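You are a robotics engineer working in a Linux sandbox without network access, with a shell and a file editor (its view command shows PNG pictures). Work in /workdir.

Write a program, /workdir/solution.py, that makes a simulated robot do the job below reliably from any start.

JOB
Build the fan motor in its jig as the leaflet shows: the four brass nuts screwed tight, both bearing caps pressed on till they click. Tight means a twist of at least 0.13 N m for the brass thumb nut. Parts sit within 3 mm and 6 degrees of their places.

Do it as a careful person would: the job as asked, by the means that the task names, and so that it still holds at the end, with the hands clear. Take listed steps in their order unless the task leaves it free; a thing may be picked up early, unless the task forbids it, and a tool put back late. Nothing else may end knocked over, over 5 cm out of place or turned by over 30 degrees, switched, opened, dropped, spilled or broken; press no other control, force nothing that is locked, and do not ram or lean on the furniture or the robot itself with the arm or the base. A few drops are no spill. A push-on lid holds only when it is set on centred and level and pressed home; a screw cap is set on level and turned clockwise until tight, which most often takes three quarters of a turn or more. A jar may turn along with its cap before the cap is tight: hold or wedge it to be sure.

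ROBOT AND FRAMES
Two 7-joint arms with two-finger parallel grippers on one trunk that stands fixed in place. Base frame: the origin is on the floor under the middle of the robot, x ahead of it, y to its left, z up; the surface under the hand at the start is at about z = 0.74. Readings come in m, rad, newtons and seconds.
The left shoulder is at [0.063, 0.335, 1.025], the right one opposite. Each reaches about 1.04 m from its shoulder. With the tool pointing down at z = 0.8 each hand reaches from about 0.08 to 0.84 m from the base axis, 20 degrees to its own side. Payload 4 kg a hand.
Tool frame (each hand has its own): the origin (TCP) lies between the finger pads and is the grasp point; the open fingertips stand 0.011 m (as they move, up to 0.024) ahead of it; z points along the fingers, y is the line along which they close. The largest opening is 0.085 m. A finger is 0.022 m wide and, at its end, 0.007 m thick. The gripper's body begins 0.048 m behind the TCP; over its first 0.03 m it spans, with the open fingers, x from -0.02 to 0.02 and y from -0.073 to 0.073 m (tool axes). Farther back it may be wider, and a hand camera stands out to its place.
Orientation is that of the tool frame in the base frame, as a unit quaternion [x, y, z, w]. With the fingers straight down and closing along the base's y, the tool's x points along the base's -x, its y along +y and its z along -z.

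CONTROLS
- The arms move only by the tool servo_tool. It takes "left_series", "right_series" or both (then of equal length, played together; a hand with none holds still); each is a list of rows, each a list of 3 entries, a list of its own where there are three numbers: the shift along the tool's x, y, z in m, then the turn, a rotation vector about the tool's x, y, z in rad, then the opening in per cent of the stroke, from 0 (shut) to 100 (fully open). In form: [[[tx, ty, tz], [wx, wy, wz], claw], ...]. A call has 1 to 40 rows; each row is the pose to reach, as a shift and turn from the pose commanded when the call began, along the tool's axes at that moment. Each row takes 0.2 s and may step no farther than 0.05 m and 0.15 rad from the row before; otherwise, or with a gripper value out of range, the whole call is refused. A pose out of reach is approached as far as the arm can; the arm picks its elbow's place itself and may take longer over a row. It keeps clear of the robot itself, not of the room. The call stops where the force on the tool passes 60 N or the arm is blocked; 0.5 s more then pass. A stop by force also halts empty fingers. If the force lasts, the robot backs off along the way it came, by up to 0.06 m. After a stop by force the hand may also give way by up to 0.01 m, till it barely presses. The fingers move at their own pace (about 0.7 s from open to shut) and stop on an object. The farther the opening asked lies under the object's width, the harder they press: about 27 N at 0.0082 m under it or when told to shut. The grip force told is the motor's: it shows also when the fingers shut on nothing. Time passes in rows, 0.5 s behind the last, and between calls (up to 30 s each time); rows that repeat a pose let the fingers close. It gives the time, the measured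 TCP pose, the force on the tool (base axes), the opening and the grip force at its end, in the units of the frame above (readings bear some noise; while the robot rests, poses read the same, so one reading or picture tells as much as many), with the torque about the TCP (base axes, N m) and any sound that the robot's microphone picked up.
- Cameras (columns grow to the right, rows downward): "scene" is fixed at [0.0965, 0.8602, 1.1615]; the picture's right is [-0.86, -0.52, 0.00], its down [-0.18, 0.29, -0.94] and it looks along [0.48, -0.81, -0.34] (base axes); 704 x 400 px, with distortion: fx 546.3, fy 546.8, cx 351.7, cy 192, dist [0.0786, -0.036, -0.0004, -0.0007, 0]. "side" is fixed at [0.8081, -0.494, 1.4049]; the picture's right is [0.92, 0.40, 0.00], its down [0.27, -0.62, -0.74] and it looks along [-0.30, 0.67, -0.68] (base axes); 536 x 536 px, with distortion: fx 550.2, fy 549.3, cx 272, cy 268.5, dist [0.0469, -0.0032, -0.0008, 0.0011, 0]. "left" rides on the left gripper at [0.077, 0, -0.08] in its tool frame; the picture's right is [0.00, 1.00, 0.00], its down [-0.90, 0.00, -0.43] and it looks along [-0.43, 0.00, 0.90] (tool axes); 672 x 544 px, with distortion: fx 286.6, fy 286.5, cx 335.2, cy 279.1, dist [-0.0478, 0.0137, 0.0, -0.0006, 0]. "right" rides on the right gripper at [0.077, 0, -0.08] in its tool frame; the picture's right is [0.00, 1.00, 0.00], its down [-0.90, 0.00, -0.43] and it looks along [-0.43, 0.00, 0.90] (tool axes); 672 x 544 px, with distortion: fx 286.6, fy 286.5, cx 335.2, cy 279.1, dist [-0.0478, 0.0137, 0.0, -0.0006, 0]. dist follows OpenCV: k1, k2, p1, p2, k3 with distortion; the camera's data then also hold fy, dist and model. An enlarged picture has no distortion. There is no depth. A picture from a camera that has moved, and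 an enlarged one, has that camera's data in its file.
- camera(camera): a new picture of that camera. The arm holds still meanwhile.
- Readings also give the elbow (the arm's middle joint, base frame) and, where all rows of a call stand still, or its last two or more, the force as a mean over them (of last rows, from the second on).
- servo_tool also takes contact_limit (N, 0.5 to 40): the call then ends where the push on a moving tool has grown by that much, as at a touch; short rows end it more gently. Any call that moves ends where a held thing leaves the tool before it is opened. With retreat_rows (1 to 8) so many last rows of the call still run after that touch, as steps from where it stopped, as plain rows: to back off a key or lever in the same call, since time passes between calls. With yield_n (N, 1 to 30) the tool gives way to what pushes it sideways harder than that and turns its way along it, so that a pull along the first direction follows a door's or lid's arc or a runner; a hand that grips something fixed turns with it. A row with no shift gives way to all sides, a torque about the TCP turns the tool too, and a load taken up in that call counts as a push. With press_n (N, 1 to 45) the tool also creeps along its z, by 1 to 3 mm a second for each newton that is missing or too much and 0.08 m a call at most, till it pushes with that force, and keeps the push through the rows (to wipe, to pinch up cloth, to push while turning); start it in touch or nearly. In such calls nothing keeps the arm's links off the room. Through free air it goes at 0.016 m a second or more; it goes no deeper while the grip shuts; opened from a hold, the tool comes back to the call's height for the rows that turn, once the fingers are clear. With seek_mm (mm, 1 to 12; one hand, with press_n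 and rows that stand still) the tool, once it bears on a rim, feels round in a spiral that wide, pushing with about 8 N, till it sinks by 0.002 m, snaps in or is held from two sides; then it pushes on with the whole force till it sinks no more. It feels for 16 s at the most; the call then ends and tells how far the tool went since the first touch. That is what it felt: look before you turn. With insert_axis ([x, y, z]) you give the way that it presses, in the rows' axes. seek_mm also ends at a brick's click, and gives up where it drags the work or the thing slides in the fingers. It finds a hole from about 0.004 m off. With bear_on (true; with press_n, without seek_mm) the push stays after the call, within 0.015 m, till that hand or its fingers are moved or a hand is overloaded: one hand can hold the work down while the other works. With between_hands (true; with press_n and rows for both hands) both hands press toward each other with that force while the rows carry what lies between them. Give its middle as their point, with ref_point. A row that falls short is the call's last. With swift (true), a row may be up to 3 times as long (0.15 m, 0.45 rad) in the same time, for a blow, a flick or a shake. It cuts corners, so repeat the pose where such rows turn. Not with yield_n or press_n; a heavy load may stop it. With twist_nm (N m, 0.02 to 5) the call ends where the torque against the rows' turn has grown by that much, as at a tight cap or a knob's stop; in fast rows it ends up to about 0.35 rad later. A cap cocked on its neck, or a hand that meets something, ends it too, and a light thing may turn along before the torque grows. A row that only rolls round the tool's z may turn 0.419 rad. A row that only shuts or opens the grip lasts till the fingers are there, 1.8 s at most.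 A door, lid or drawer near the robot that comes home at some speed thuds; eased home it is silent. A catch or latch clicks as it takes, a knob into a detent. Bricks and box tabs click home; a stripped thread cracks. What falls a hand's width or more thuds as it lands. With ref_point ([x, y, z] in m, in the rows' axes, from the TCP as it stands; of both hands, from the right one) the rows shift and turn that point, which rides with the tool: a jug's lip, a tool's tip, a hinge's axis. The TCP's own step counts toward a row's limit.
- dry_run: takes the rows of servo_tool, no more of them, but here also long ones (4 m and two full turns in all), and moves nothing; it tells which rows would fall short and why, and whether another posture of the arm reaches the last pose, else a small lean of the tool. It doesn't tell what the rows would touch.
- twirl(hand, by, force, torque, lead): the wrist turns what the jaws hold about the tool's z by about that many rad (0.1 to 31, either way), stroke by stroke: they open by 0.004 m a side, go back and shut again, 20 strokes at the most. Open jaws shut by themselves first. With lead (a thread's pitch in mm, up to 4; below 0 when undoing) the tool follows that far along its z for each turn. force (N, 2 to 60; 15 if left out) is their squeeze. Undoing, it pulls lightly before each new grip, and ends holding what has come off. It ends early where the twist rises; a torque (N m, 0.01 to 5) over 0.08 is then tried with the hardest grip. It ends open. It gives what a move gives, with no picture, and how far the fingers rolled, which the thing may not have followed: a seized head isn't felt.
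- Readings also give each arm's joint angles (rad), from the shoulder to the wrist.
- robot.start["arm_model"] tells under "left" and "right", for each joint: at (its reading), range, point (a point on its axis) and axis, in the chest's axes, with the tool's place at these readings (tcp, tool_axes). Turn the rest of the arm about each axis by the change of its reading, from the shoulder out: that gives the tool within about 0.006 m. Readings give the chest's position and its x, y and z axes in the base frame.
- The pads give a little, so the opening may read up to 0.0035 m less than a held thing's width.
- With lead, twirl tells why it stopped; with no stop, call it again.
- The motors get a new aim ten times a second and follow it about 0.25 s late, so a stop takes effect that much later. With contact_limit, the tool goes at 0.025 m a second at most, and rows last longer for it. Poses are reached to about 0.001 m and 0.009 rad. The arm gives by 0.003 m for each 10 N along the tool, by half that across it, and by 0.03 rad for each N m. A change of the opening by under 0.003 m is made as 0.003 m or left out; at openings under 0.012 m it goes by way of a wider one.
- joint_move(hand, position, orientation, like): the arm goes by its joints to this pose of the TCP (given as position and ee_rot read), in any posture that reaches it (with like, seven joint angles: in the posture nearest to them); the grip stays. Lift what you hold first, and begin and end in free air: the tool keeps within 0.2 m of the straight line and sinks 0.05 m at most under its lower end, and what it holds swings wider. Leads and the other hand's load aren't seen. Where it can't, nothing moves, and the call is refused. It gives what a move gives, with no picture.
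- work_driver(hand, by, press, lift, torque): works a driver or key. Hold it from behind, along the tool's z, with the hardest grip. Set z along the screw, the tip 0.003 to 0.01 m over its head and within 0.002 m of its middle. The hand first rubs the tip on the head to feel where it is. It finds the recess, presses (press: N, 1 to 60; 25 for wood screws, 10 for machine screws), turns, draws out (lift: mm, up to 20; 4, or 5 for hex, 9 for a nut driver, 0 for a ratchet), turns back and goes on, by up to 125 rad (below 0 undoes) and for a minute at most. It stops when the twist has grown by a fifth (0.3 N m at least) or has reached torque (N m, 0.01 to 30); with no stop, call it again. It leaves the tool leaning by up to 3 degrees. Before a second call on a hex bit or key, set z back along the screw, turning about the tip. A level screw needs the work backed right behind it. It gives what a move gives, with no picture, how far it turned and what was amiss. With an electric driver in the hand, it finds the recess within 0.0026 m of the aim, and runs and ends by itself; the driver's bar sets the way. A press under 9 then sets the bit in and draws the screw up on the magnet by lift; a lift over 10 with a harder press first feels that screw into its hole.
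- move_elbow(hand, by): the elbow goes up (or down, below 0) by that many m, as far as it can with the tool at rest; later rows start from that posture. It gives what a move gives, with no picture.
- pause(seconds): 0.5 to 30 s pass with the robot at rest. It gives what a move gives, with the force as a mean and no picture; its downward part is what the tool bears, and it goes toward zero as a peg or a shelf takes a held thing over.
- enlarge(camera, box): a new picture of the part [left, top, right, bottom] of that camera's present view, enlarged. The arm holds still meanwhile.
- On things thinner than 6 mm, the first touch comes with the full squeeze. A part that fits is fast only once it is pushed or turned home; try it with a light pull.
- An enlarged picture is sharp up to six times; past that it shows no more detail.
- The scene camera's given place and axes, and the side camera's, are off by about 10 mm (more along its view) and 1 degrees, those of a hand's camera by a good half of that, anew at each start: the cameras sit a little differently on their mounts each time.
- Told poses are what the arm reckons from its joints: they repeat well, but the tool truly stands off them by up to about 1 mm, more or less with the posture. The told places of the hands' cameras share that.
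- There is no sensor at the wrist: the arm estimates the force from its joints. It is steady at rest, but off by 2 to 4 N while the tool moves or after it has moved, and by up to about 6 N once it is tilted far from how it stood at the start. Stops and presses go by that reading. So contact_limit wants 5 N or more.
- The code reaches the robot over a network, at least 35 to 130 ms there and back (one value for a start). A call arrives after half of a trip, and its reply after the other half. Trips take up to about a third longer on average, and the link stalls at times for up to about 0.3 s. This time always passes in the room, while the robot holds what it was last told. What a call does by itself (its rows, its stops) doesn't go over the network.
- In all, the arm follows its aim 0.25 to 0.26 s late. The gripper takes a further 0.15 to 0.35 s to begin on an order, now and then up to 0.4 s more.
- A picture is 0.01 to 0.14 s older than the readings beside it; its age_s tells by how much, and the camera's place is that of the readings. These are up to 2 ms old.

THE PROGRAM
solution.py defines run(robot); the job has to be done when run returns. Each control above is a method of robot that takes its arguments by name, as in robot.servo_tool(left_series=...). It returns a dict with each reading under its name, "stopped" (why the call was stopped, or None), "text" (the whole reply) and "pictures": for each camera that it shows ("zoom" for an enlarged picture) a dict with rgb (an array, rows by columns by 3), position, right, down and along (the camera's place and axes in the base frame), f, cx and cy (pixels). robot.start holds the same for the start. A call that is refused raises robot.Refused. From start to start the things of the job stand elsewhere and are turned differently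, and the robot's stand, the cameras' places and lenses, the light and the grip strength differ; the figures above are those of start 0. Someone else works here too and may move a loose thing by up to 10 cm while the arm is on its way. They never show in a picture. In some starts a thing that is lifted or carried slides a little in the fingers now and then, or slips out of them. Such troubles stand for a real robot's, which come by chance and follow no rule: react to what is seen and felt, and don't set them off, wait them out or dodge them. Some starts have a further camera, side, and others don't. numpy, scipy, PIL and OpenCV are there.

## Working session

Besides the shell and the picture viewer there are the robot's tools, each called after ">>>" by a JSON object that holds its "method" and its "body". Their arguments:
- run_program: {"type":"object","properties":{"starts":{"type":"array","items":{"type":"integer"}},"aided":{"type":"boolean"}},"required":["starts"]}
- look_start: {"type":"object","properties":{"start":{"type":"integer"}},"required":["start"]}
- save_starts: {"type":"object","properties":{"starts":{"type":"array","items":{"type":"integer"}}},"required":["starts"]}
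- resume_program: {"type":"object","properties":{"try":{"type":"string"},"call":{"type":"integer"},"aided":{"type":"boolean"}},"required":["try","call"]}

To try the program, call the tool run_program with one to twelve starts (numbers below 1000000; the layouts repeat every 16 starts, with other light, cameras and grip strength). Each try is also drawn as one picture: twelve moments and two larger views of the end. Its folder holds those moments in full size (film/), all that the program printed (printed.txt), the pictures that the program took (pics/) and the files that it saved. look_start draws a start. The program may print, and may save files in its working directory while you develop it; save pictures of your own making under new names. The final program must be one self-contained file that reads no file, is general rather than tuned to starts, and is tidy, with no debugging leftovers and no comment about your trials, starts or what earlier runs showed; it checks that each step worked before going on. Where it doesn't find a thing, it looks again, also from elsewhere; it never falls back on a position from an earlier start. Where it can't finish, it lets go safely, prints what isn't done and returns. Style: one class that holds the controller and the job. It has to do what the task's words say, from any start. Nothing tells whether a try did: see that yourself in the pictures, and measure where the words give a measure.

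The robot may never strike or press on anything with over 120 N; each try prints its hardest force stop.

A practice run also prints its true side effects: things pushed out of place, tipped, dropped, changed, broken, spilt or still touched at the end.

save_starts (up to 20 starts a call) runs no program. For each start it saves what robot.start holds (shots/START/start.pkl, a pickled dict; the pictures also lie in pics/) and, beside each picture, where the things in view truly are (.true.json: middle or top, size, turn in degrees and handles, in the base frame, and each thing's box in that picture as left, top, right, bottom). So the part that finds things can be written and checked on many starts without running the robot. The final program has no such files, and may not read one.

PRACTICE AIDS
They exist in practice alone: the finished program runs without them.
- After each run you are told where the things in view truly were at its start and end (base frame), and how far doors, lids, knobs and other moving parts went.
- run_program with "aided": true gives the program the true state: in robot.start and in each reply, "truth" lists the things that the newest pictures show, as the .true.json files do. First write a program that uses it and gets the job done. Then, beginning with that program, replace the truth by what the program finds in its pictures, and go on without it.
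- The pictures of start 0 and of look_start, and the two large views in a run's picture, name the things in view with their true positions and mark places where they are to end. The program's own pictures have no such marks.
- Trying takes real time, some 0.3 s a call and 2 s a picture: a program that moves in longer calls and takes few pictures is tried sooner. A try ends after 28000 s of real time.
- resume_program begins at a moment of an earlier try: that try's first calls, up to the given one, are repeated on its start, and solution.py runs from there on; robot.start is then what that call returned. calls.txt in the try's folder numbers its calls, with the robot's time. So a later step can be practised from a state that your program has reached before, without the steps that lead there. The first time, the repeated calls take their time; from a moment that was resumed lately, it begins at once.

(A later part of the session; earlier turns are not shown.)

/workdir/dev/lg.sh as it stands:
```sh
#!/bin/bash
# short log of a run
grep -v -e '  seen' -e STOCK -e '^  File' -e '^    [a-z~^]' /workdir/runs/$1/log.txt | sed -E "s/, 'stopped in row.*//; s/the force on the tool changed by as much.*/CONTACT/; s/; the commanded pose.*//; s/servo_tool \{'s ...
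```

>>> {"method": "run_program", "body": {"starts": [17,18,20,21,22,25,27,28,29,30,31,39], "aided": true}}

```text
start 17: the program ran to its end; ended at 1473 s after 652 calls; force stops 0; side effects: none; picture: runs/016_start17/film.png
truly, at the start (base frame, m): studded end bell middle [0.689, 0.165, 0.78], turned 63.0 degrees; front end bell middle [0.704, -0.175, 0.756], turned -9.0 degrees; sleeve bearing middle [0.709, 0.078, 0.748], turned 92.0 degrees; felt oil ring middle [0.522, 0.24, 0.744], turned 47.0 degrees; sleeve bearing middle [0.495, -0.124, 0.748], turned 60.0 degrees; felt oil ring middle [0.468, -0.193, 0.744], turned -84.0 degrees; wound stator middle [0.471, 0.113, 0.758], turned 142.0 degrees; motor rotor middle [0.438, -0.012, 0.799], turned -117.0 degrees; nylon spacer middle [0.509, 0.018, 0.745], turned 87.0 degrees; thrust ring middle [0.667, 0.33, 0.744], turned -34.0 degrees; oil slinger middle [0.538, 0.283, 0.744], turned 173.0 degrees; blue bearing cap middle [0.602, 0.266, 0.745], turned -108.0 degrees; black bearing cap middle [0.757, 0.068, 0.745], turned 70.0 degrees; brass thumb nut middle [0.545, -0.096, 0.745], turned -140.0 degrees; brass thumb nut middle [0.734, -0.083, 0.745], turned 0.0 degrees; brass thumb nut middle [0.522, -0.321, 0.745], turned 171.0 degrees
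truly, at the end (base frame, m): studded end bell middle [0.63, -0.02, 0.796], turned 88.0 degrees; front end bell middle [0.631, -0.02, 0.818], turned -2.0 degrees; sleeve bearing middle [0.63, -0.02, 0.834], turned 61.0 degrees; felt oil ring middle [0.63, -0.02, 0.839], turned 26.0 degrees; sleeve bearing middle [0.63, -0.02, 0.768], turned 48.0 degrees; felt oil ring middle [0.63, -0.019, 0.773], turned -104.0 degrees; wound stator middle [0.631, -0.02, 0.794], turned 88.0 degrees; motor rotor middle [0.63, -0.02, 0.807], turned -108.0 degrees; nylon spacer middle [0.63, -0.02, 0.809], turned 63.0 degrees; thrust ring middle [0.63, -0.02, 0.817], turned -36.0 degrees; oil slinger middle [0.538, 0.283, 0.744], turned 173.0 degrees; blue bearing cap middle [0.63, -0.02, 0.774], turned -102.0 degrees; black bearing cap middle [0.757, 0.068, 0.745], turned 70.0 degrees; brass thumb nut middle [0.602, 0.01, 0.831], turned 173.0 degrees; brass thumb nut middle [0.658, -0.05, 0.831], turned -55.0 degrees; brass thumb nut middle [0.66, 0.008, 0.831], turned -175.0 degrees
Trying again: the felt ring does not sit right in the fingers.
Trying again: the felt ring does not sit right in the fingers.
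Trying again: the felt ring is no longer where it was seen.
Trying again: the felt ring is no longer where it was seen.
Trying again: the felt ring is no longer where it was seen.
Stopped: the felt ring is no longer where it was seen. Not fitted: felt ring, black cap, slinger

start 18: the program ran to its end; ended at 1344 s after 722 calls; force stops 0; side effects: none; picture: runs/016_start18/film.png
truly, at the start (base frame, m): studded end bell middle [0.723, 0.16, 0.78], turned 132.0 degrees; front end bell middle [0.71, -0.133, 0.756], turned 172.0 degrees; sleeve bearing middle [0.466, -0.097, 0.748], turned 96.0 degrees; felt oil ring middle [0.562, 0.105, 0.744], turned -94.0 degrees; sleeve bearing middle [0.488, 0.181, 0.748], turned -83.0 degrees; felt oil ring middle [0.617, -0.296, 0.744], turned 60.0 degrees; wound stator middle [0.455, 0.247, 0.758], turned -3.0 degrees; motor rotor middle [0.483, 0.125, 0.799], turned 16.0 degrees; nylon spacer middle [0.546, -0.034, 0.745], turned -73.0 degrees; thrust ring middle [0.623, 0.078, 0.744], turned 176.0 degrees; oil slinger middle [0.541, 0.198, 0.744], turned -2.0 degrees; blue bearing cap middle [0.586, 0.191, 0.745], turned -104.0 degrees; black bearing cap middle [0.519, 0.015, 0.745], turned 87.0 degrees; brass thumb nut middle [0.487, -0.177, 0.745], turned 109.0 degrees; brass thumb nut middle [0.592, -0.109, 0.745], turned 170.0 degrees; brass thumb nut middle [0.763, -0.014, 0.745], turned -8.0 degrees
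truly, at the end (base frame, m): studded end bell middle [0.63, -0.02, 0.796], turned 178.0 degrees; front end bell middle [0.631, -0.02, 0.818], turned 178.0 degrees; sleeve bearing middle [0.63, -0.02, 0.768], turned 70.0 degrees; felt oil ring middle [0.631, -0.02, 0.839], turned -116.0 degrees; sleeve bearing middle [0.63, -0.02, 0.834], turned -94.0 degrees; felt oil ring middle [0.63, -0.02, 0.773], turned 72.0 degrees; wound stator middle [0.631, -0.02, 0.794], turned -2.0 degrees; motor rotor middle [0.631, -0.02, 0.807], turned 3.0 degrees; nylon spacer middle [0.631, -0.02, 0.809], turned 50.0 degrees; thrust ring middle [0.631, -0.02, 0.817], turned 152.0 degrees; oil slinger middle [0.545, 0.16, 0.748], turned -53.0 degrees; blue bearing cap middle [0.63, -0.02, 0.774], turned -113.0 degrees; black bearing cap middle [0.631, -0.02, 0.84], turned 79.0 degrees; brass thumb nut middle [0.66, 0.008, 0.831], turned 94.0 degrees; brass thumb nut middle [0.6, -0.048, 0.831], turned -116.0 degrees; brass thumb nut middle [0.602, 0.01, 0.831], turned -88.0 degrees
Trying again: the felt ring does not sit right in the fingers.
Trying again: the nut is no longer where it was seen.
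Trying again: the slinger slipped out of the fingers.
Trying again: no slinger was found.
Trying again: no slinger was found.
Trying again: the slinger is no longer where it was seen.
Stopped: no slinger was found. Not fitted: slinger

start 20: the program ran to its end; ended at 1229 s after 559 calls; force stops 0; side effects: none; picture: runs/016_start20/film.png
truly, at the start (base frame, m): studded end bell middle [0.699, 0.011, 0.78], turned 15.0 degrees; front end bell middle [0.64, -0.396, 0.756], turned 11.0 degrees; sleeve bearing middle [0.535, -0.13, 0.748], turned 113.0 degrees; felt oil ring middle [0.53, 0.005, 0.744], turned 51.0 degrees; sleeve bearing middle [0.704, 0.126, 0.748], turned 143.0 degrees; felt oil ring middle [0.666, -0.203, 0.744], turned 38.0 degrees; wound stator middle [0.481, 0.104, 0.758], turned -94.0 degrees; motor rotor middle [0.6, -0.16, 0.799], turned -93.0 degrees; nylon spacer middle [0.485, -0.103, 0.745], turned 144.0 degrees; thrust ring middle [0.619, 0.015, 0.744], turned -134.0 degrees; oil slinger middle [0.601, -0.059, 0.744], turned -75.0 degrees; blue bearing cap middle [0.719, 0.192, 0.745], turned 79.0 degrees; black bearing cap middle [0.733, -0.215, 0.745], turned 29.0 degrees; brass thumb nut middle [0.721, -0.416, 0.745], turned -122.0 degrees; brass thumb nut middle [0.756, -0.144, 0.745], turned 0.0 degrees; brass thumb nut middle [0.772, -0.075, 0.745], turned -110.0 degrees
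truly, at the end (base frame, m): studded end bell middle [0.68, -0.12, 0.796], turned -2.0 degrees; front end bell middle [0.681, -0.119, 0.818], turned 88.0 degrees; sleeve bearing middle [0.681, -0.119, 0.768], turned 89.0 degrees; felt oil ring middle [0.68, -0.119, 0.773], turned 14.0 degrees; sleeve bearing middle [0.681, -0.119, 0.834], turned 118.0 degrees; felt oil ring middle [0.681, -0.119, 0.839], turned 155.0 degrees; wound stator middle [0.681, -0.119, 0.794], turned 178.0 degrees; motor rotor middle [0.681, -0.119, 0.807], turned -95.0 degrees; nylon spacer middle [0.681, -0.119, 0.809], turned 142.0 degrees; thrust ring middle [0.681, -0.119, 0.817], turned -148.0 degrees; oil slinger middle [0.681, -0.119, 0.849], turned -40.0 degrees; blue bearing cap middle [0.68, -0.12, 0.774], turned 16.0 degrees; black bearing cap middle [0.681, -0.119, 0.84], turned 95.0 degrees; brass thumb nut middle [0.65, -0.148, 0.831], turned -111.0 degrees; brass thumb nut middle [0.652, -0.09, 0.831], turned -45.0 degrees; brass thumb nut middle [0.708, -0.15, 0.831], turned 165.0 degrees
Trying again: the bearing is no longer where it was seen.
Trying again: the felt ring does not sit right in the fingers.
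The fan motor is built.

start 21: the program ran to its end; ended at 1246 s after 576 calls; force stops 0; side effects: none; picture: runs/016_start21/film.png
truly, at the start (base frame, m): studded end bell middle [0.772, 0.169, 0.78], turned -26.0 degrees; front end bell middle [0.725, -0.155, 0.756], turned 165.0 degrees; sleeve bearing middle [0.612, 0.064, 0.748], turned 126.0 degrees; felt oil ring middle [0.547, -0.018, 0.744], turned -60.0 degrees; sleeve bearing middle [0.776, -0.049, 0.748], turned -27.0 degrees; felt oil ring middle [0.526, 0.076, 0.744], turned 114.0 degrees; wound stator middle [0.593, 0.21, 0.758], turned -77.0 degrees; motor rotor middle [0.623, -0.276, 0.799], turned -96.0 degrees; nylon spacer middle [0.436, 0.092, 0.745], turned -104.0 degrees; thrust ring middle [0.685, 0.282, 0.744], turned -118.0 degrees; oil slinger middle [0.519, 0.175, 0.744], turned -93.0 degrees; blue bearing cap middle [0.734, 0.326, 0.745], turned 140.0 degrees; black bearing cap middle [0.763, -0.315, 0.745], turned -163.0 degrees; brass thumb nut middle [0.546, -0.302, 0.745], turned -164.0 degrees; brass thumb nut middle [0.446, -0.053, 0.745], turned 21.0 degrees; brass thumb nut middle [0.519, -0.245, 0.745], turned 55.0 degrees
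truly, at the end (base frame, m): studded end bell middle [0.63, -0.02, 0.796], turned -1.0 degrees; front end bell middle [0.63, -0.02, 0.818], turned 179.0 degrees; sleeve bearing middle [0.63, -0.02, 0.768], turned 42.0 degrees; felt oil ring middle [0.631, -0.02, 0.839], turned 168.0 degrees; sleeve bearing middle [0.63, -0.02, 0.834], turned -17.0 degrees; felt oil ring middle [0.63, -0.02, 0.773], turned 74.0 degrees; wound stator middle [0.63, -0.02, 0.794], turned -91.0 degrees; motor rotor middle [0.63, -0.02, 0.807], turned -64.0 degrees; nylon spacer middle [0.63, -0.02, 0.809], turned -139.0 degrees; thrust ring middle [0.63, -0.02, 0.817], turned -153.0 degrees; oil slinger middle [0.63, -0.02, 0.849], turned -105.0 degrees; blue bearing cap middle [0.63, -0.02, 0.774], turned 134.0 degrees; black bearing cap middle [0.63, -0.02, 0.84], turned -133.0 degrees; brass thumb nut middle [0.602, 0.01, 0.831], turned 155.0 degrees; brass thumb nut middle [0.6, -0.048, 0.831], turned -2.0 degrees; brass thumb nut middle [0.66, 0.009, 0.831], turned 56.0 degrees
Trying again: the front bell slipped out of the fingers.
Trying again: the felt ring slid in the fingers as it was lifted.
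Trying again: the felt ring slipped out of the fingers.
The fan motor is built.

start 22: the program ran to its end; ended at 1272 s after 572 calls; force stops 0; side effects: none; picture: runs/016_start22/film.png
truly, at the start (base frame, m): studded end bell middle [0.561, 0.169, 0.78], turned 11.0 degrees; front end bell middle [0.777, -0.053, 0.756], turned 50.0 degrees; sleeve bearing middle [0.589, -0.049, 0.748], turned -10.0 degrees; felt oil ring middle [0.706, 0.121, 0.744], turned 132.0 degrees; sleeve bearing middle [0.653, 0.152, 0.748], turned 83.0 degrees; felt oil ring middle [0.512, 0.051, 0.744], turned -83.0 degrees; wound stator middle [0.804, 0.313, 0.758], turned -90.0 degrees; motor rotor middle [0.582, 0.017, 0.799], turned -169.0 degrees; nylon spacer middle [0.515, 0.273, 0.745], turned 60.0 degrees; thrust ring middle [0.628, 0.269, 0.744], turned -17.0 degrees; oil slinger middle [0.719, 0.338, 0.744], turned 0.0 degrees; blue bearing cap middle [0.497, -0.181, 0.745], turned 19.0 degrees; black bearing cap middle [0.832, -0.207, 0.745], turned -100.0 degrees; brass thumb nut middle [0.532, -0.127, 0.745], turned -54.0 degrees; brass thumb nut middle [0.521, -0.025, 0.745], turned -6.0 degrees; brass thumb nut middle [0.701, -0.202, 0.745], turned -93.0 degrees
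truly, at the end (base frame, m): studded end bell middle [0.68, 0.03, 0.796], turned -2.0 degrees; front end bell middle [0.681, 0.03, 0.818], turned 88.0 degrees; sleeve bearing middle [0.681, 0.03, 0.834], turned -5.0 degrees; felt oil ring middle [0.681, 0.029, 0.839], turned 115.0 degrees; sleeve bearing middle [0.68, 0.03, 0.768], turned 86.0 degrees; felt oil ring middle [0.68, 0.03, 0.773], turned -32.0 degrees; wound stator middle [0.681, 0.03, 0.794], turned -92.0 degrees; motor rotor middle [0.681, 0.03, 0.807], turned -160.0 degrees; nylon spacer middle [0.681, 0.03, 0.809], turned 59.0 degrees; thrust ring middle [0.681, 0.03, 0.817], turned -31.0 degrees; oil slinger middle [0.719, 0.338, 0.744], turned 0.0 degrees; blue bearing cap middle [0.68, 0.03, 0.774], turned 63.0 degrees; black bearing cap middle [0.832, -0.207, 0.745], turned -100.0 degrees; brass thumb nut middle [0.71, 0.058, 0.831], turned -26.0 degrees; brass thumb nut middle [0.652, 0.06, 0.831], turned -28.0 degrees; brass thumb nut middle [0.65, 0.002, 0.831], turned -95.0 degrees
Trying again: the nut slipped out of the fingers.
Trying again: the felt ring slid in the fingers as it was lifted.
Trying again: the felt ring is no longer where it was seen.
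Trying again: the felt ring does not sit right in the fingers.
Trying again: the felt ring is no longer where it was seen.
Stopped: the felt ring is no longer where it was seen. Not fitted: felt ring, black cap, slinger

start 25: the program ran to its end; ended at 1229 s after 517 calls; force stops 0; side effects: none; picture: runs/016_start25/film.png
truly, at the start (base frame, m): studded end bell middle [0.732, 0.27, 0.78], turned 80.0 degrees; front end bell middle [0.597, 0.102, 0.756], turned -95.0 degrees; sleeve bearing middle [0.623, 0.266, 0.748], turned -29.0 degrees; felt oil ring middle [0.463, -0.018, 0.744], turned -146.0 degrees; sleeve bearing middle [0.497, -0.108, 0.748], turned -151.0 degrees; felt oil ring middle [0.721, 0.052, 0.744], turned 30.0 degrees; wound stator middle [0.482, 0.073, 0.758], turned -117.0 degrees; motor rotor middle [0.511, -0.288, 0.799], turned 44.0 degrees; nylon spacer middle [0.425, 0.173, 0.745], turned 126.0 degrees; thrust ring middle [0.381, -0.052, 0.744], turned 40.0 degrees; oil slinger middle [0.394, 0.263, 0.744], turned -34.0 degrees; blue bearing cap middle [0.492, 0.271, 0.745], turned -106.0 degrees; black bearing cap middle [0.642, -0.104, 0.745], turned 33.0 degrees; brass thumb nut middle [0.426, -0.072, 0.745], turned -171.0 degrees; brass thumb nut middle [0.711, -0.159, 0.745], turned 145.0 degrees; brass thumb nut middle [0.612, -0.161, 0.745], turned 89.0 degrees
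truly, at the end (base frame, m): studded end bell middle [0.58, -0.02, 0.796], turned 88.0 degrees; front end bell middle [0.58, -0.02, 0.818], turned 178.0 degrees; sleeve bearing middle [0.581, -0.02, 0.834], turned -62.0 degrees; felt oil ring middle [0.58, -0.02, 0.773], turned 170.0 degrees; sleeve bearing middle [0.58, -0.02, 0.768], turned -159.0 degrees; felt oil ring middle [0.581, -0.02, 0.839], turned 8.0 degrees; wound stator middle [0.581, -0.02, 0.794], turned -92.0 degrees; motor rotor middle [0.581, -0.02, 0.807], turned 76.0 degrees; nylon spacer middle [0.58, -0.02, 0.809], turned 102.0 degrees; thrust ring middle [0.581, -0.02, 0.817], turned 39.0 degrees; oil slinger middle [0.581, -0.02, 0.849], turned -58.0 degrees; blue bearing cap middle [0.58, -0.02, 0.774], turned -98.0 degrees; black bearing cap middle [0.58, -0.02, 0.84], turned 106.0 degrees; brass thumb nut middle [0.61, 0.008, 0.831], turned 172.0 degrees; brass thumb nut middle [0.55, -0.048, 0.831], turned 153.0 degrees; brass thumb nut middle [0.608, -0.05, 0.831], turned 45.0 degrees
The fan motor is built.

start 27: the program ran to its end; ended at 1096 s after 483 calls; force stops 0; side effects: none; picture: runs/016_start27/film.png
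truly, at the start (base frame, m): studded end bell middle [0.559, 0.228, 0.78], turned -166.0 degrees; front end bell middle [0.641, -0.25, 0.756], turned -176.0 degrees; sleeve bearing middle [0.385, -0.002, 0.748], turned 96.0 degrees; felt oil ring middle [0.664, -0.058, 0.744], turned 26.0 degrees; sleeve bearing middle [0.446, 0.274, 0.748], turned 74.0 degrees; felt oil ring middle [0.664, 0.163, 0.744], turned 180.0 degrees; wound stator middle [0.616, 0.336, 0.758], turned 167.0 degrees; motor rotor middle [0.405, -0.172, 0.799], turned 75.0 degrees; nylon spacer middle [0.459, 0.082, 0.745], turned 139.0 degrees; thrust ring middle [0.436, 0.221, 0.744], turned 116.0 degrees; oil slinger middle [0.481, 0.195, 0.744], turned 18.0 degrees; blue bearing cap middle [0.515, 0.372, 0.745], turned 105.0 degrees; black bearing cap middle [0.441, 0.138, 0.745], turned -88.0 degrees; brass thumb nut middle [0.559, -0.154, 0.745], turned -5.0 degrees; brass thumb nut middle [0.731, 0.079, 0.745], turned -8.0 degrees; brass thumb nut middle [0.512, -0.193, 0.745], turned -37.0 degrees
truly, at the end (base frame, m): studded end bell middle [0.58, 0.08, 0.796], turned 178.0 degrees; front end bell middle [0.58, 0.079, 0.818], turned -92.0 degrees; sleeve bearing middle [0.58, 0.08, 0.769], turned 118.0 degrees; felt oil ring middle [0.664, -0.058, 0.744], turned 26.0 degrees; sleeve bearing middle [0.446, 0.274, 0.748], turned 74.0 degrees; felt oil ring middle [0.58, 0.08, 0.773], turned -168.0 degrees; wound stator middle [0.58, 0.08, 0.794], turned 178.0 degrees; motor rotor middle [0.581, 0.079, 0.807], turned 107.0 degrees; nylon spacer middle [0.581, 0.079, 0.809], turned 159.0 degrees; thrust ring middle [0.581, 0.08, 0.817], turned 114.0 degrees; oil slinger middle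 [0.481, 0.195, 0.744], turned 18.0 degrees; blue bearing cap middle [0.58, 0.08, 0.774], turned 103.0 degrees; black bearing cap middle [0.441, 0.138, 0.745], turned -88.0 degrees; brass thumb nut middle [0.61, 0.108, 0.831], turned 37.0 degrees; brass thumb nut middle [0.55, 0.052, 0.831], turned 10.0 degrees; brass thumb nut middle [0.566, 0.003, 0.745], turned 5.0 degrees
Trying again: the nut slipped out of the fingers.
Trying again: the fingers did not get round the nut.
Trying again: the fingers did not get round the nut.
Trying again: the fingers did not get round the nut.
Trying again: the fingers did not get round the nut.
Stopped: the fingers did not get round the nut. Not fitted: nut, bearing, felt ring, black cap, slinger

start 28: the program ran to its end; ended at 1139 s after 502 calls; force stops 0; side effects: none; picture: runs/016_start28/film.png
truly, at the start (base frame, m): studded end bell middle [0.548, 0.051, 0.78], turned -82.0 degrees; front end bell middle [0.565, -0.343, 0.756], turned 109.0 degrees; sleeve bearing middle [0.611, -0.209, 0.748], turned -164.0 degrees; felt oil ring middle [0.72, 0.1, 0.744], turned 169.0 degrees; sleeve bearing middle [0.689, -0.138, 0.748], turned -28.0 degrees; felt oil ring middle [0.421, 0.109, 0.744], turned 21.0 degrees; wound stator middle [0.551, 0.223, 0.758], turned -156.0 degrees; motor rotor middle [0.434, -0.059, 0.799], turned 2.0 degrees; nylon spacer middle [0.396, 0.017, 0.745], turned 50.0 degrees; thrust ring middle [0.49, 0.14, 0.744], turned 152.0 degrees; oil slinger middle [0.622, 0.045, 0.744], turned -41.0 degrees; blue bearing cap middle [0.49, -0.102, 0.745], turned -173.0 degrees; black bearing cap middle [0.433, -0.229, 0.745], turned 76.0 degrees; brass thumb nut middle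 [0.481, -0.155, 0.745], turned -94.0 degrees; brass thumb nut middle [0.383, -0.244, 0.745], turned 77.0 degrees; brass thumb nut middle [0.716, -0.204, 0.745], turned 103.0 degrees
truly, at the end (base frame, m): studded end bell middle [0.58, -0.07, 0.796], turned -2.0 degrees; front end bell middle [0.58, -0.07, 0.818], turned 88.0 degrees; sleeve bearing middle [0.58, -0.07, 0.768], turned -165.0 degrees; felt oil ring middle [0.58, -0.07, 0.839], turned 158.0 degrees; sleeve bearing middle [0.58, -0.07, 0.834], turned -32.0 degrees; felt oil ring middle [0.58, -0.07, 0.773], turned -15.0 degrees; wound stator middle [0.58, -0.07, 0.794], turned 178.0 degrees; motor rotor middle [0.58, -0.07, 0.807], turned 12.0 degrees; nylon spacer middle [0.58, -0.07, 0.809], turned 48.0 degrees; thrust ring middle [0.58, -0.07, 0.817], turned 138.0 degrees; oil slinger middle [0.58, -0.07, 0.849], turned -54.0 degrees; blue bearing cap middle [0.58, -0.07, 0.774], turned 171.0 degrees; black bearing cap middle [0.58, -0.07, 0.84], turned 99.0 degrees; brass thumb nut middle [0.61, -0.042, 0.831], turned -100.0 degrees; brass thumb nut middle [0.552, -0.04, 0.831], turned 77.0 degrees; brass thumb nut middle [0.55, -0.098, 0.831], turned 98.0 degrees
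The fan motor is built.

start 29: the program ran to its end; ended at 110 s after 50 calls; force stops 0; side effects: none; picture: runs/016_start29/film.png
truly, at the start (base frame, m): studded end bell middle [0.624, 0.049, 0.78], turned 158.0 degrees; front end bell middle [0.718, -0.335, 0.756], turned 81.0 degrees; sleeve bearing middle [0.655, -0.176, 0.748], turned -150.0 degrees; felt oil ring middle [0.485, -0.082, 0.744], turned 23.0 degrees; sleeve bearing middle [0.382, -0.362, 0.748], turned 161.0 degrees; felt oil ring middle [0.496, -0.414, 0.744], turned -71.0 degrees; wound stator middle [0.484, 0.084, 0.758], turned 66.0 degrees; motor rotor middle [0.491, -0.154, 0.799], turned 75.0 degrees; nylon spacer middle [0.577, 0.148, 0.745], turned -166.0 degrees; thrust ring middle [0.702, -0.175, 0.744], turned -52.0 degrees; oil slinger middle [0.643, 0.143, 0.744], turned -75.0 degrees; blue bearing cap middle [0.389, 0.068, 0.745], turned -149.0 degrees; black bearing cap middle [0.41, -0.316, 0.745], turned -116.0 degrees; brass thumb nut middle [0.424, -0.129, 0.745], turned 73.0 degrees; brass thumb nut middle [0.655, -0.434, 0.745], turned -5.0 degrees; brass thumb nut middle [0.38, -0.166, 0.745], turned -7.0 degrees
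truly, at the end (base frame, m): studded end bell middle [0.624, 0.049, 0.78], turned 158.0 degrees; front end bell middle [0.718, -0.335, 0.756], turned 81.0 degrees; sleeve bearing middle [0.655, -0.176, 0.748], turned -150.0 degrees; felt oil ring middle [0.485, -0.082, 0.744], turned 23.0 degrees; sleeve bearing middle [0.382, -0.362, 0.748], turned 161.0 degrees; felt oil ring middle [0.496, -0.414, 0.744], turned -71.0 degrees; wound stator middle [0.484, 0.084, 0.758], turned 66.0 degrees; motor rotor middle [0.491, -0.154, 0.799], turned 75.0 degrees; nylon spacer middle [0.577, 0.148, 0.745], turned -166.0 degrees; thrust ring middle [0.702, -0.175, 0.744], turned -52.0 degrees; oil slinger middle [0.643, 0.143, 0.744], turned -75.0 degrees; blue bearing cap middle [0.389, 0.068, 0.745], turned -149.0 degrees; black bearing cap middle [0.41, -0.316, 0.745], turned -116.0 degrees; brass thumb nut middle [0.424, -0.129, 0.745], turned 73.0 degrees; brass thumb nut middle [0.655, -0.434, 0.745], turned -5.0 degrees; brass thumb nut middle [0.38, -0.166, 0.745], turned -7.0 degrees
Stopped: row 1 steps farther than a row can; nothing moved. Not fitted: studded bell, bearing, felt ring, blue cap, stator, rotor, spacer, thrust ring, front bell, nut, nut, nut, nut, bearing, felt ring, black cap, slinger

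start 30: the program ran to its end; ended at 763 s after 377 calls; force stops 0; side effects: none; picture: runs/016_start30/film.png
truly, at the start (base frame, m): studded end bell middle [0.751, 0.11, 0.78], turned -56.0 degrees; front end bell middle [0.736, -0.2, 0.756], turned 168.0 degrees; sleeve bearing middle [0.656, 0.298, 0.748], turned -126.0 degrees; felt oil ring middle [0.577, -0.041, 0.744], turned -4.0 degrees; sleeve bearing middle [0.662, -0.294, 0.748], turned 52.0 degrees; felt oil ring middle [0.732, -0.298, 0.744], turned 0.0 degrees; wound stator middle [0.61, 0.131, 0.758], turned 116.0 degrees; motor rotor middle [0.79, -0.292, 0.799], turned 164.0 degrees; nylon spacer middle [0.582, 0.014, 0.745], turned -140.0 degrees; thrust ring middle [0.77, 0.284, 0.744], turned 132.0 degrees; oil slinger middle [0.665, 0.228, 0.744], turned -61.0 degrees; blue bearing cap middle [0.525, 0.135, 0.745], turned 83.0 degrees; black bearing cap middle [0.542, -0.241, 0.745], turned 163.0 degrees; brass thumb nut middle [0.604, -0.111, 0.745], turned 80.0 degrees; brass thumb nut middle [0.623, -0.254, 0.745], turned -93.0 degrees; brass thumb nut middle [0.802, -0.067, 0.745], turned 140.0 degrees
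truly, at the end (base frame, m): studded end bell middle [0.681, -0.019, 0.796], turned 0.0 degrees; front end bell middle [0.736, -0.2, 0.756], turned 168.0 degrees; sleeve bearing middle [0.656, 0.298, 0.748], turned -126.0 degrees; felt oil ring middle [0.677, -0.031, 0.781], turned 2.0 degrees; sleeve bearing middle [0.681, -0.019, 0.768], turned 60.0 degrees; felt oil ring middle [0.732, -0.298, 0.744], turned 0.0 degrees; wound stator middle [0.61, 0.131, 0.758], turned 116.0 degrees; motor rotor middle [0.79, -0.292, 0.799], turned 164.0 degrees; nylon spacer middle [0.582, 0.014, 0.745], turned -140.0 degrees; thrust ring middle [0.77, 0.284, 0.744], turned 132.0 degrees; oil slinger middle [0.665, 0.228, 0.744], turned -61.0 degrees; blue bearing cap middle [0.5, 0.008, 0.745], turned 78.0 degrees; black bearing cap middle [0.542, -0.241, 0.745], turned 163.0 degrees; brass thumb nut middle [0.604, -0.111, 0.745], turned 80.0 degrees; brass thumb nut middle [0.623, -0.254, 0.745], turned -93.0 degrees; brass thumb nut middle [0.802, -0.067, 0.745], turned 140.0 degrees
Trying again: the blue cap does not sit right in the fingers.
Trying again: the blue cap does not go down into its place.
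Trying again: the blue cap does not go down into its place.
Trying again: the blue cap does not go down into its place.
Stopped: the blue cap does not sit right in the fingers. Not fitted: blue cap, stator, rotor, spacer, thrust ring, front bell, nut, nut, nut, nut, bearing, felt ring, black cap, slinger

start 31: the program ran to its end; ended at 1195 s after 538 calls; force stops 0; side effects: none; picture: runs/016_start31/film.png
truly, at the start (base frame, m): studded end bell middle [0.625, 0.102, 0.78], turned 179.0 degrees; front end bell middle [0.616, -0.179, 0.756], turned 18.0 degrees; sleeve bearing middle [0.308, -0.168, 0.748], turned 31.0 degrees; felt oil ring middle [0.372, 0.056, 0.744], turned -70.0 degrees; sleeve bearing middle [0.557, 0.021, 0.748], turned -53.0 degrees; felt oil ring middle [0.468, -0.151, 0.744], turned 117.0 degrees; wound stator middle [0.499, 0.113, 0.758], turned -17.0 degrees; motor rotor middle [0.366, -0.076, 0.799], turned 176.0 degrees; nylon spacer middle [0.479, 0.186, 0.745], turned 30.0 degrees; thrust ring middle [0.425, 0.194, 0.744], turned -54.0 degrees; oil slinger middle [0.49, 0.257, 0.744], turned -46.0 degrees; blue bearing cap middle [0.407, 0.112, 0.745], turned 12.0 degrees; black bearing cap middle [0.364, -0.171, 0.745], turned -125.0 degrees; brass thumb nut middle [0.42, -0.205, 0.745], turned 40.0 degrees; brass thumb nut middle [0.386, -0.256, 0.745], turned -50.0 degrees; brass thumb nut middle [0.458, -0.091, 0.745], turned -76.0 degrees
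truly, at the end (base frame, m): studded end bell middle [0.53, -0.07, 0.796], turned 179.0 degrees; front end bell middle [0.531, -0.07, 0.818], turned 89.0 degrees; sleeve bearing middle [0.531, -0.071, 0.834], turned 59.0 degrees; felt oil ring middle [0.53, -0.071, 0.773], turned -131.0 degrees; sleeve bearing middle [0.53, -0.07, 0.768], turned -122.0 degrees; felt oil ring middle [0.531, -0.071, 0.839], turned -170.0 degrees; wound stator middle [0.531, -0.07, 0.794], turned -91.0 degrees; motor rotor middle [0.531, -0.07, 0.807], turned -174.0 degrees; nylon spacer middle [0.53, -0.07, 0.809], turned 5.0 degrees; thrust ring middle [0.53, -0.07, 0.817], turned -77.0 degrees; oil slinger middle [0.531, -0.07, 0.849], turned -79.0 degrees; blue bearing cap middle [0.53, -0.07, 0.774], turned -46.0 degrees; black bearing cap middle [0.531, -0.07, 0.84], turned -109.0 degrees; brass thumb nut middle [0.502, -0.04, 0.831], turned 30.0 degrees; brass thumb nut middle [0.5, -0.098, 0.831], turned -51.0 degrees; brass thumb nut middle [0.558, -0.1, 0.831], turned 43.0 degrees
The fan motor is built.

start 39: the program ran to its end; ended at 329 s after 183 calls; force stops 0; side effects: none; picture: runs/016_start39/film.png
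truly, at the start (base frame, m): studded end bell middle [0.744, 0.1, 0.78], turned -103.0 degrees; front end bell middle [0.749, -0.363, 0.756], turned -156.0 degrees; sleeve bearing middle [0.76, -0.02, 0.748], turned 105.0 degrees; felt oil ring middle [0.674, -0.028, 0.744], turned -132.0 degrees; sleeve bearing middle [0.584, -0.151, 0.748], turned -28.0 degrees; felt oil ring middle [0.924, -0.354, 0.744], turned 160.0 degrees; wound stator middle [0.533, 0.025, 0.758], turned -159.0 degrees; motor rotor middle [0.509, -0.371, 0.799], turned -141.0 degrees; nylon spacer middle [0.817, 0.198, 0.745], turned -57.0 degrees; thrust ring middle [0.615, 0.059, 0.744], turned 26.0 degrees; oil slinger middle [0.674, 0.032, 0.744], turned 91.0 degrees; blue bearing cap middle [0.509, 0.191, 0.745], turned 65.0 degrees; black bearing cap middle [0.544, -0.224, 0.745], turned 93.0 degrees; brass thumb nut middle [0.608, -0.191, 0.745], turned 46.0 degrees; brass thumb nut middle [0.583, -0.104, 0.745], turned 143.0 degrees; brass thumb nut middle [0.715, -0.203, 0.745], turned 178.0 degrees
truly, at the end (base frame, m): studded end bell middle [0.68, -0.12, 0.796], turned -90.0 degrees; front end bell middle [0.749, -0.363, 0.756], turned -156.0 degrees; sleeve bearing middle [0.76, -0.02, 0.748], turned 105.0 degrees; felt oil ring middle [0.468, -0.039, 0.744], turned -161.0 degrees; sleeve bearing middle [0.681, -0.121, 0.768], turned -30.0 degrees; felt oil ring middle [0.924, -0.354, 0.744], turned 160.0 degrees; wound stator middle [0.533, 0.025, 0.758], turned -159.0 degrees; motor rotor middle [0.509, -0.371, 0.799], turned -141.0 degrees; nylon spacer middle [0.817, 0.198, 0.745], turned -57.0 degrees; thrust ring middle [0.615, 0.059, 0.744], turned 26.0 degrees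; oil slinger middle [0.674, 0.032, 0.744], turned 91.0 degrees; blue bearing cap middle [0.509, 0.191, 0.745], turned 65.0 degrees; black bearing cap middle [0.544, -0.224, 0.745], turned 93.0 degrees; brass thumb nut middle [0.608, -0.191, 0.745], turned 46.0 degrees; brass thumb nut middle [0.583, -0.104, 0.745], turned 143.0 degrees; brass thumb nut middle [0.715, -0.203, 0.745], turned 178.0 degrees
Trying again: the felt ring does not sit right in the fingers.
Trying again: the felt ring does not sit right in the fingers.
Trying again: the felt ring does not sit right in the fingers.
Trying again: the felt ring does not sit right in the fingers.
Stopped: the felt ring does not sit right in the fingers. Not fitted: felt ring, blue cap, stator, rotor, spacer, thrust ring, front bell, nut, nut, nut, nut, bearing, felt ring, black cap, slinger
```

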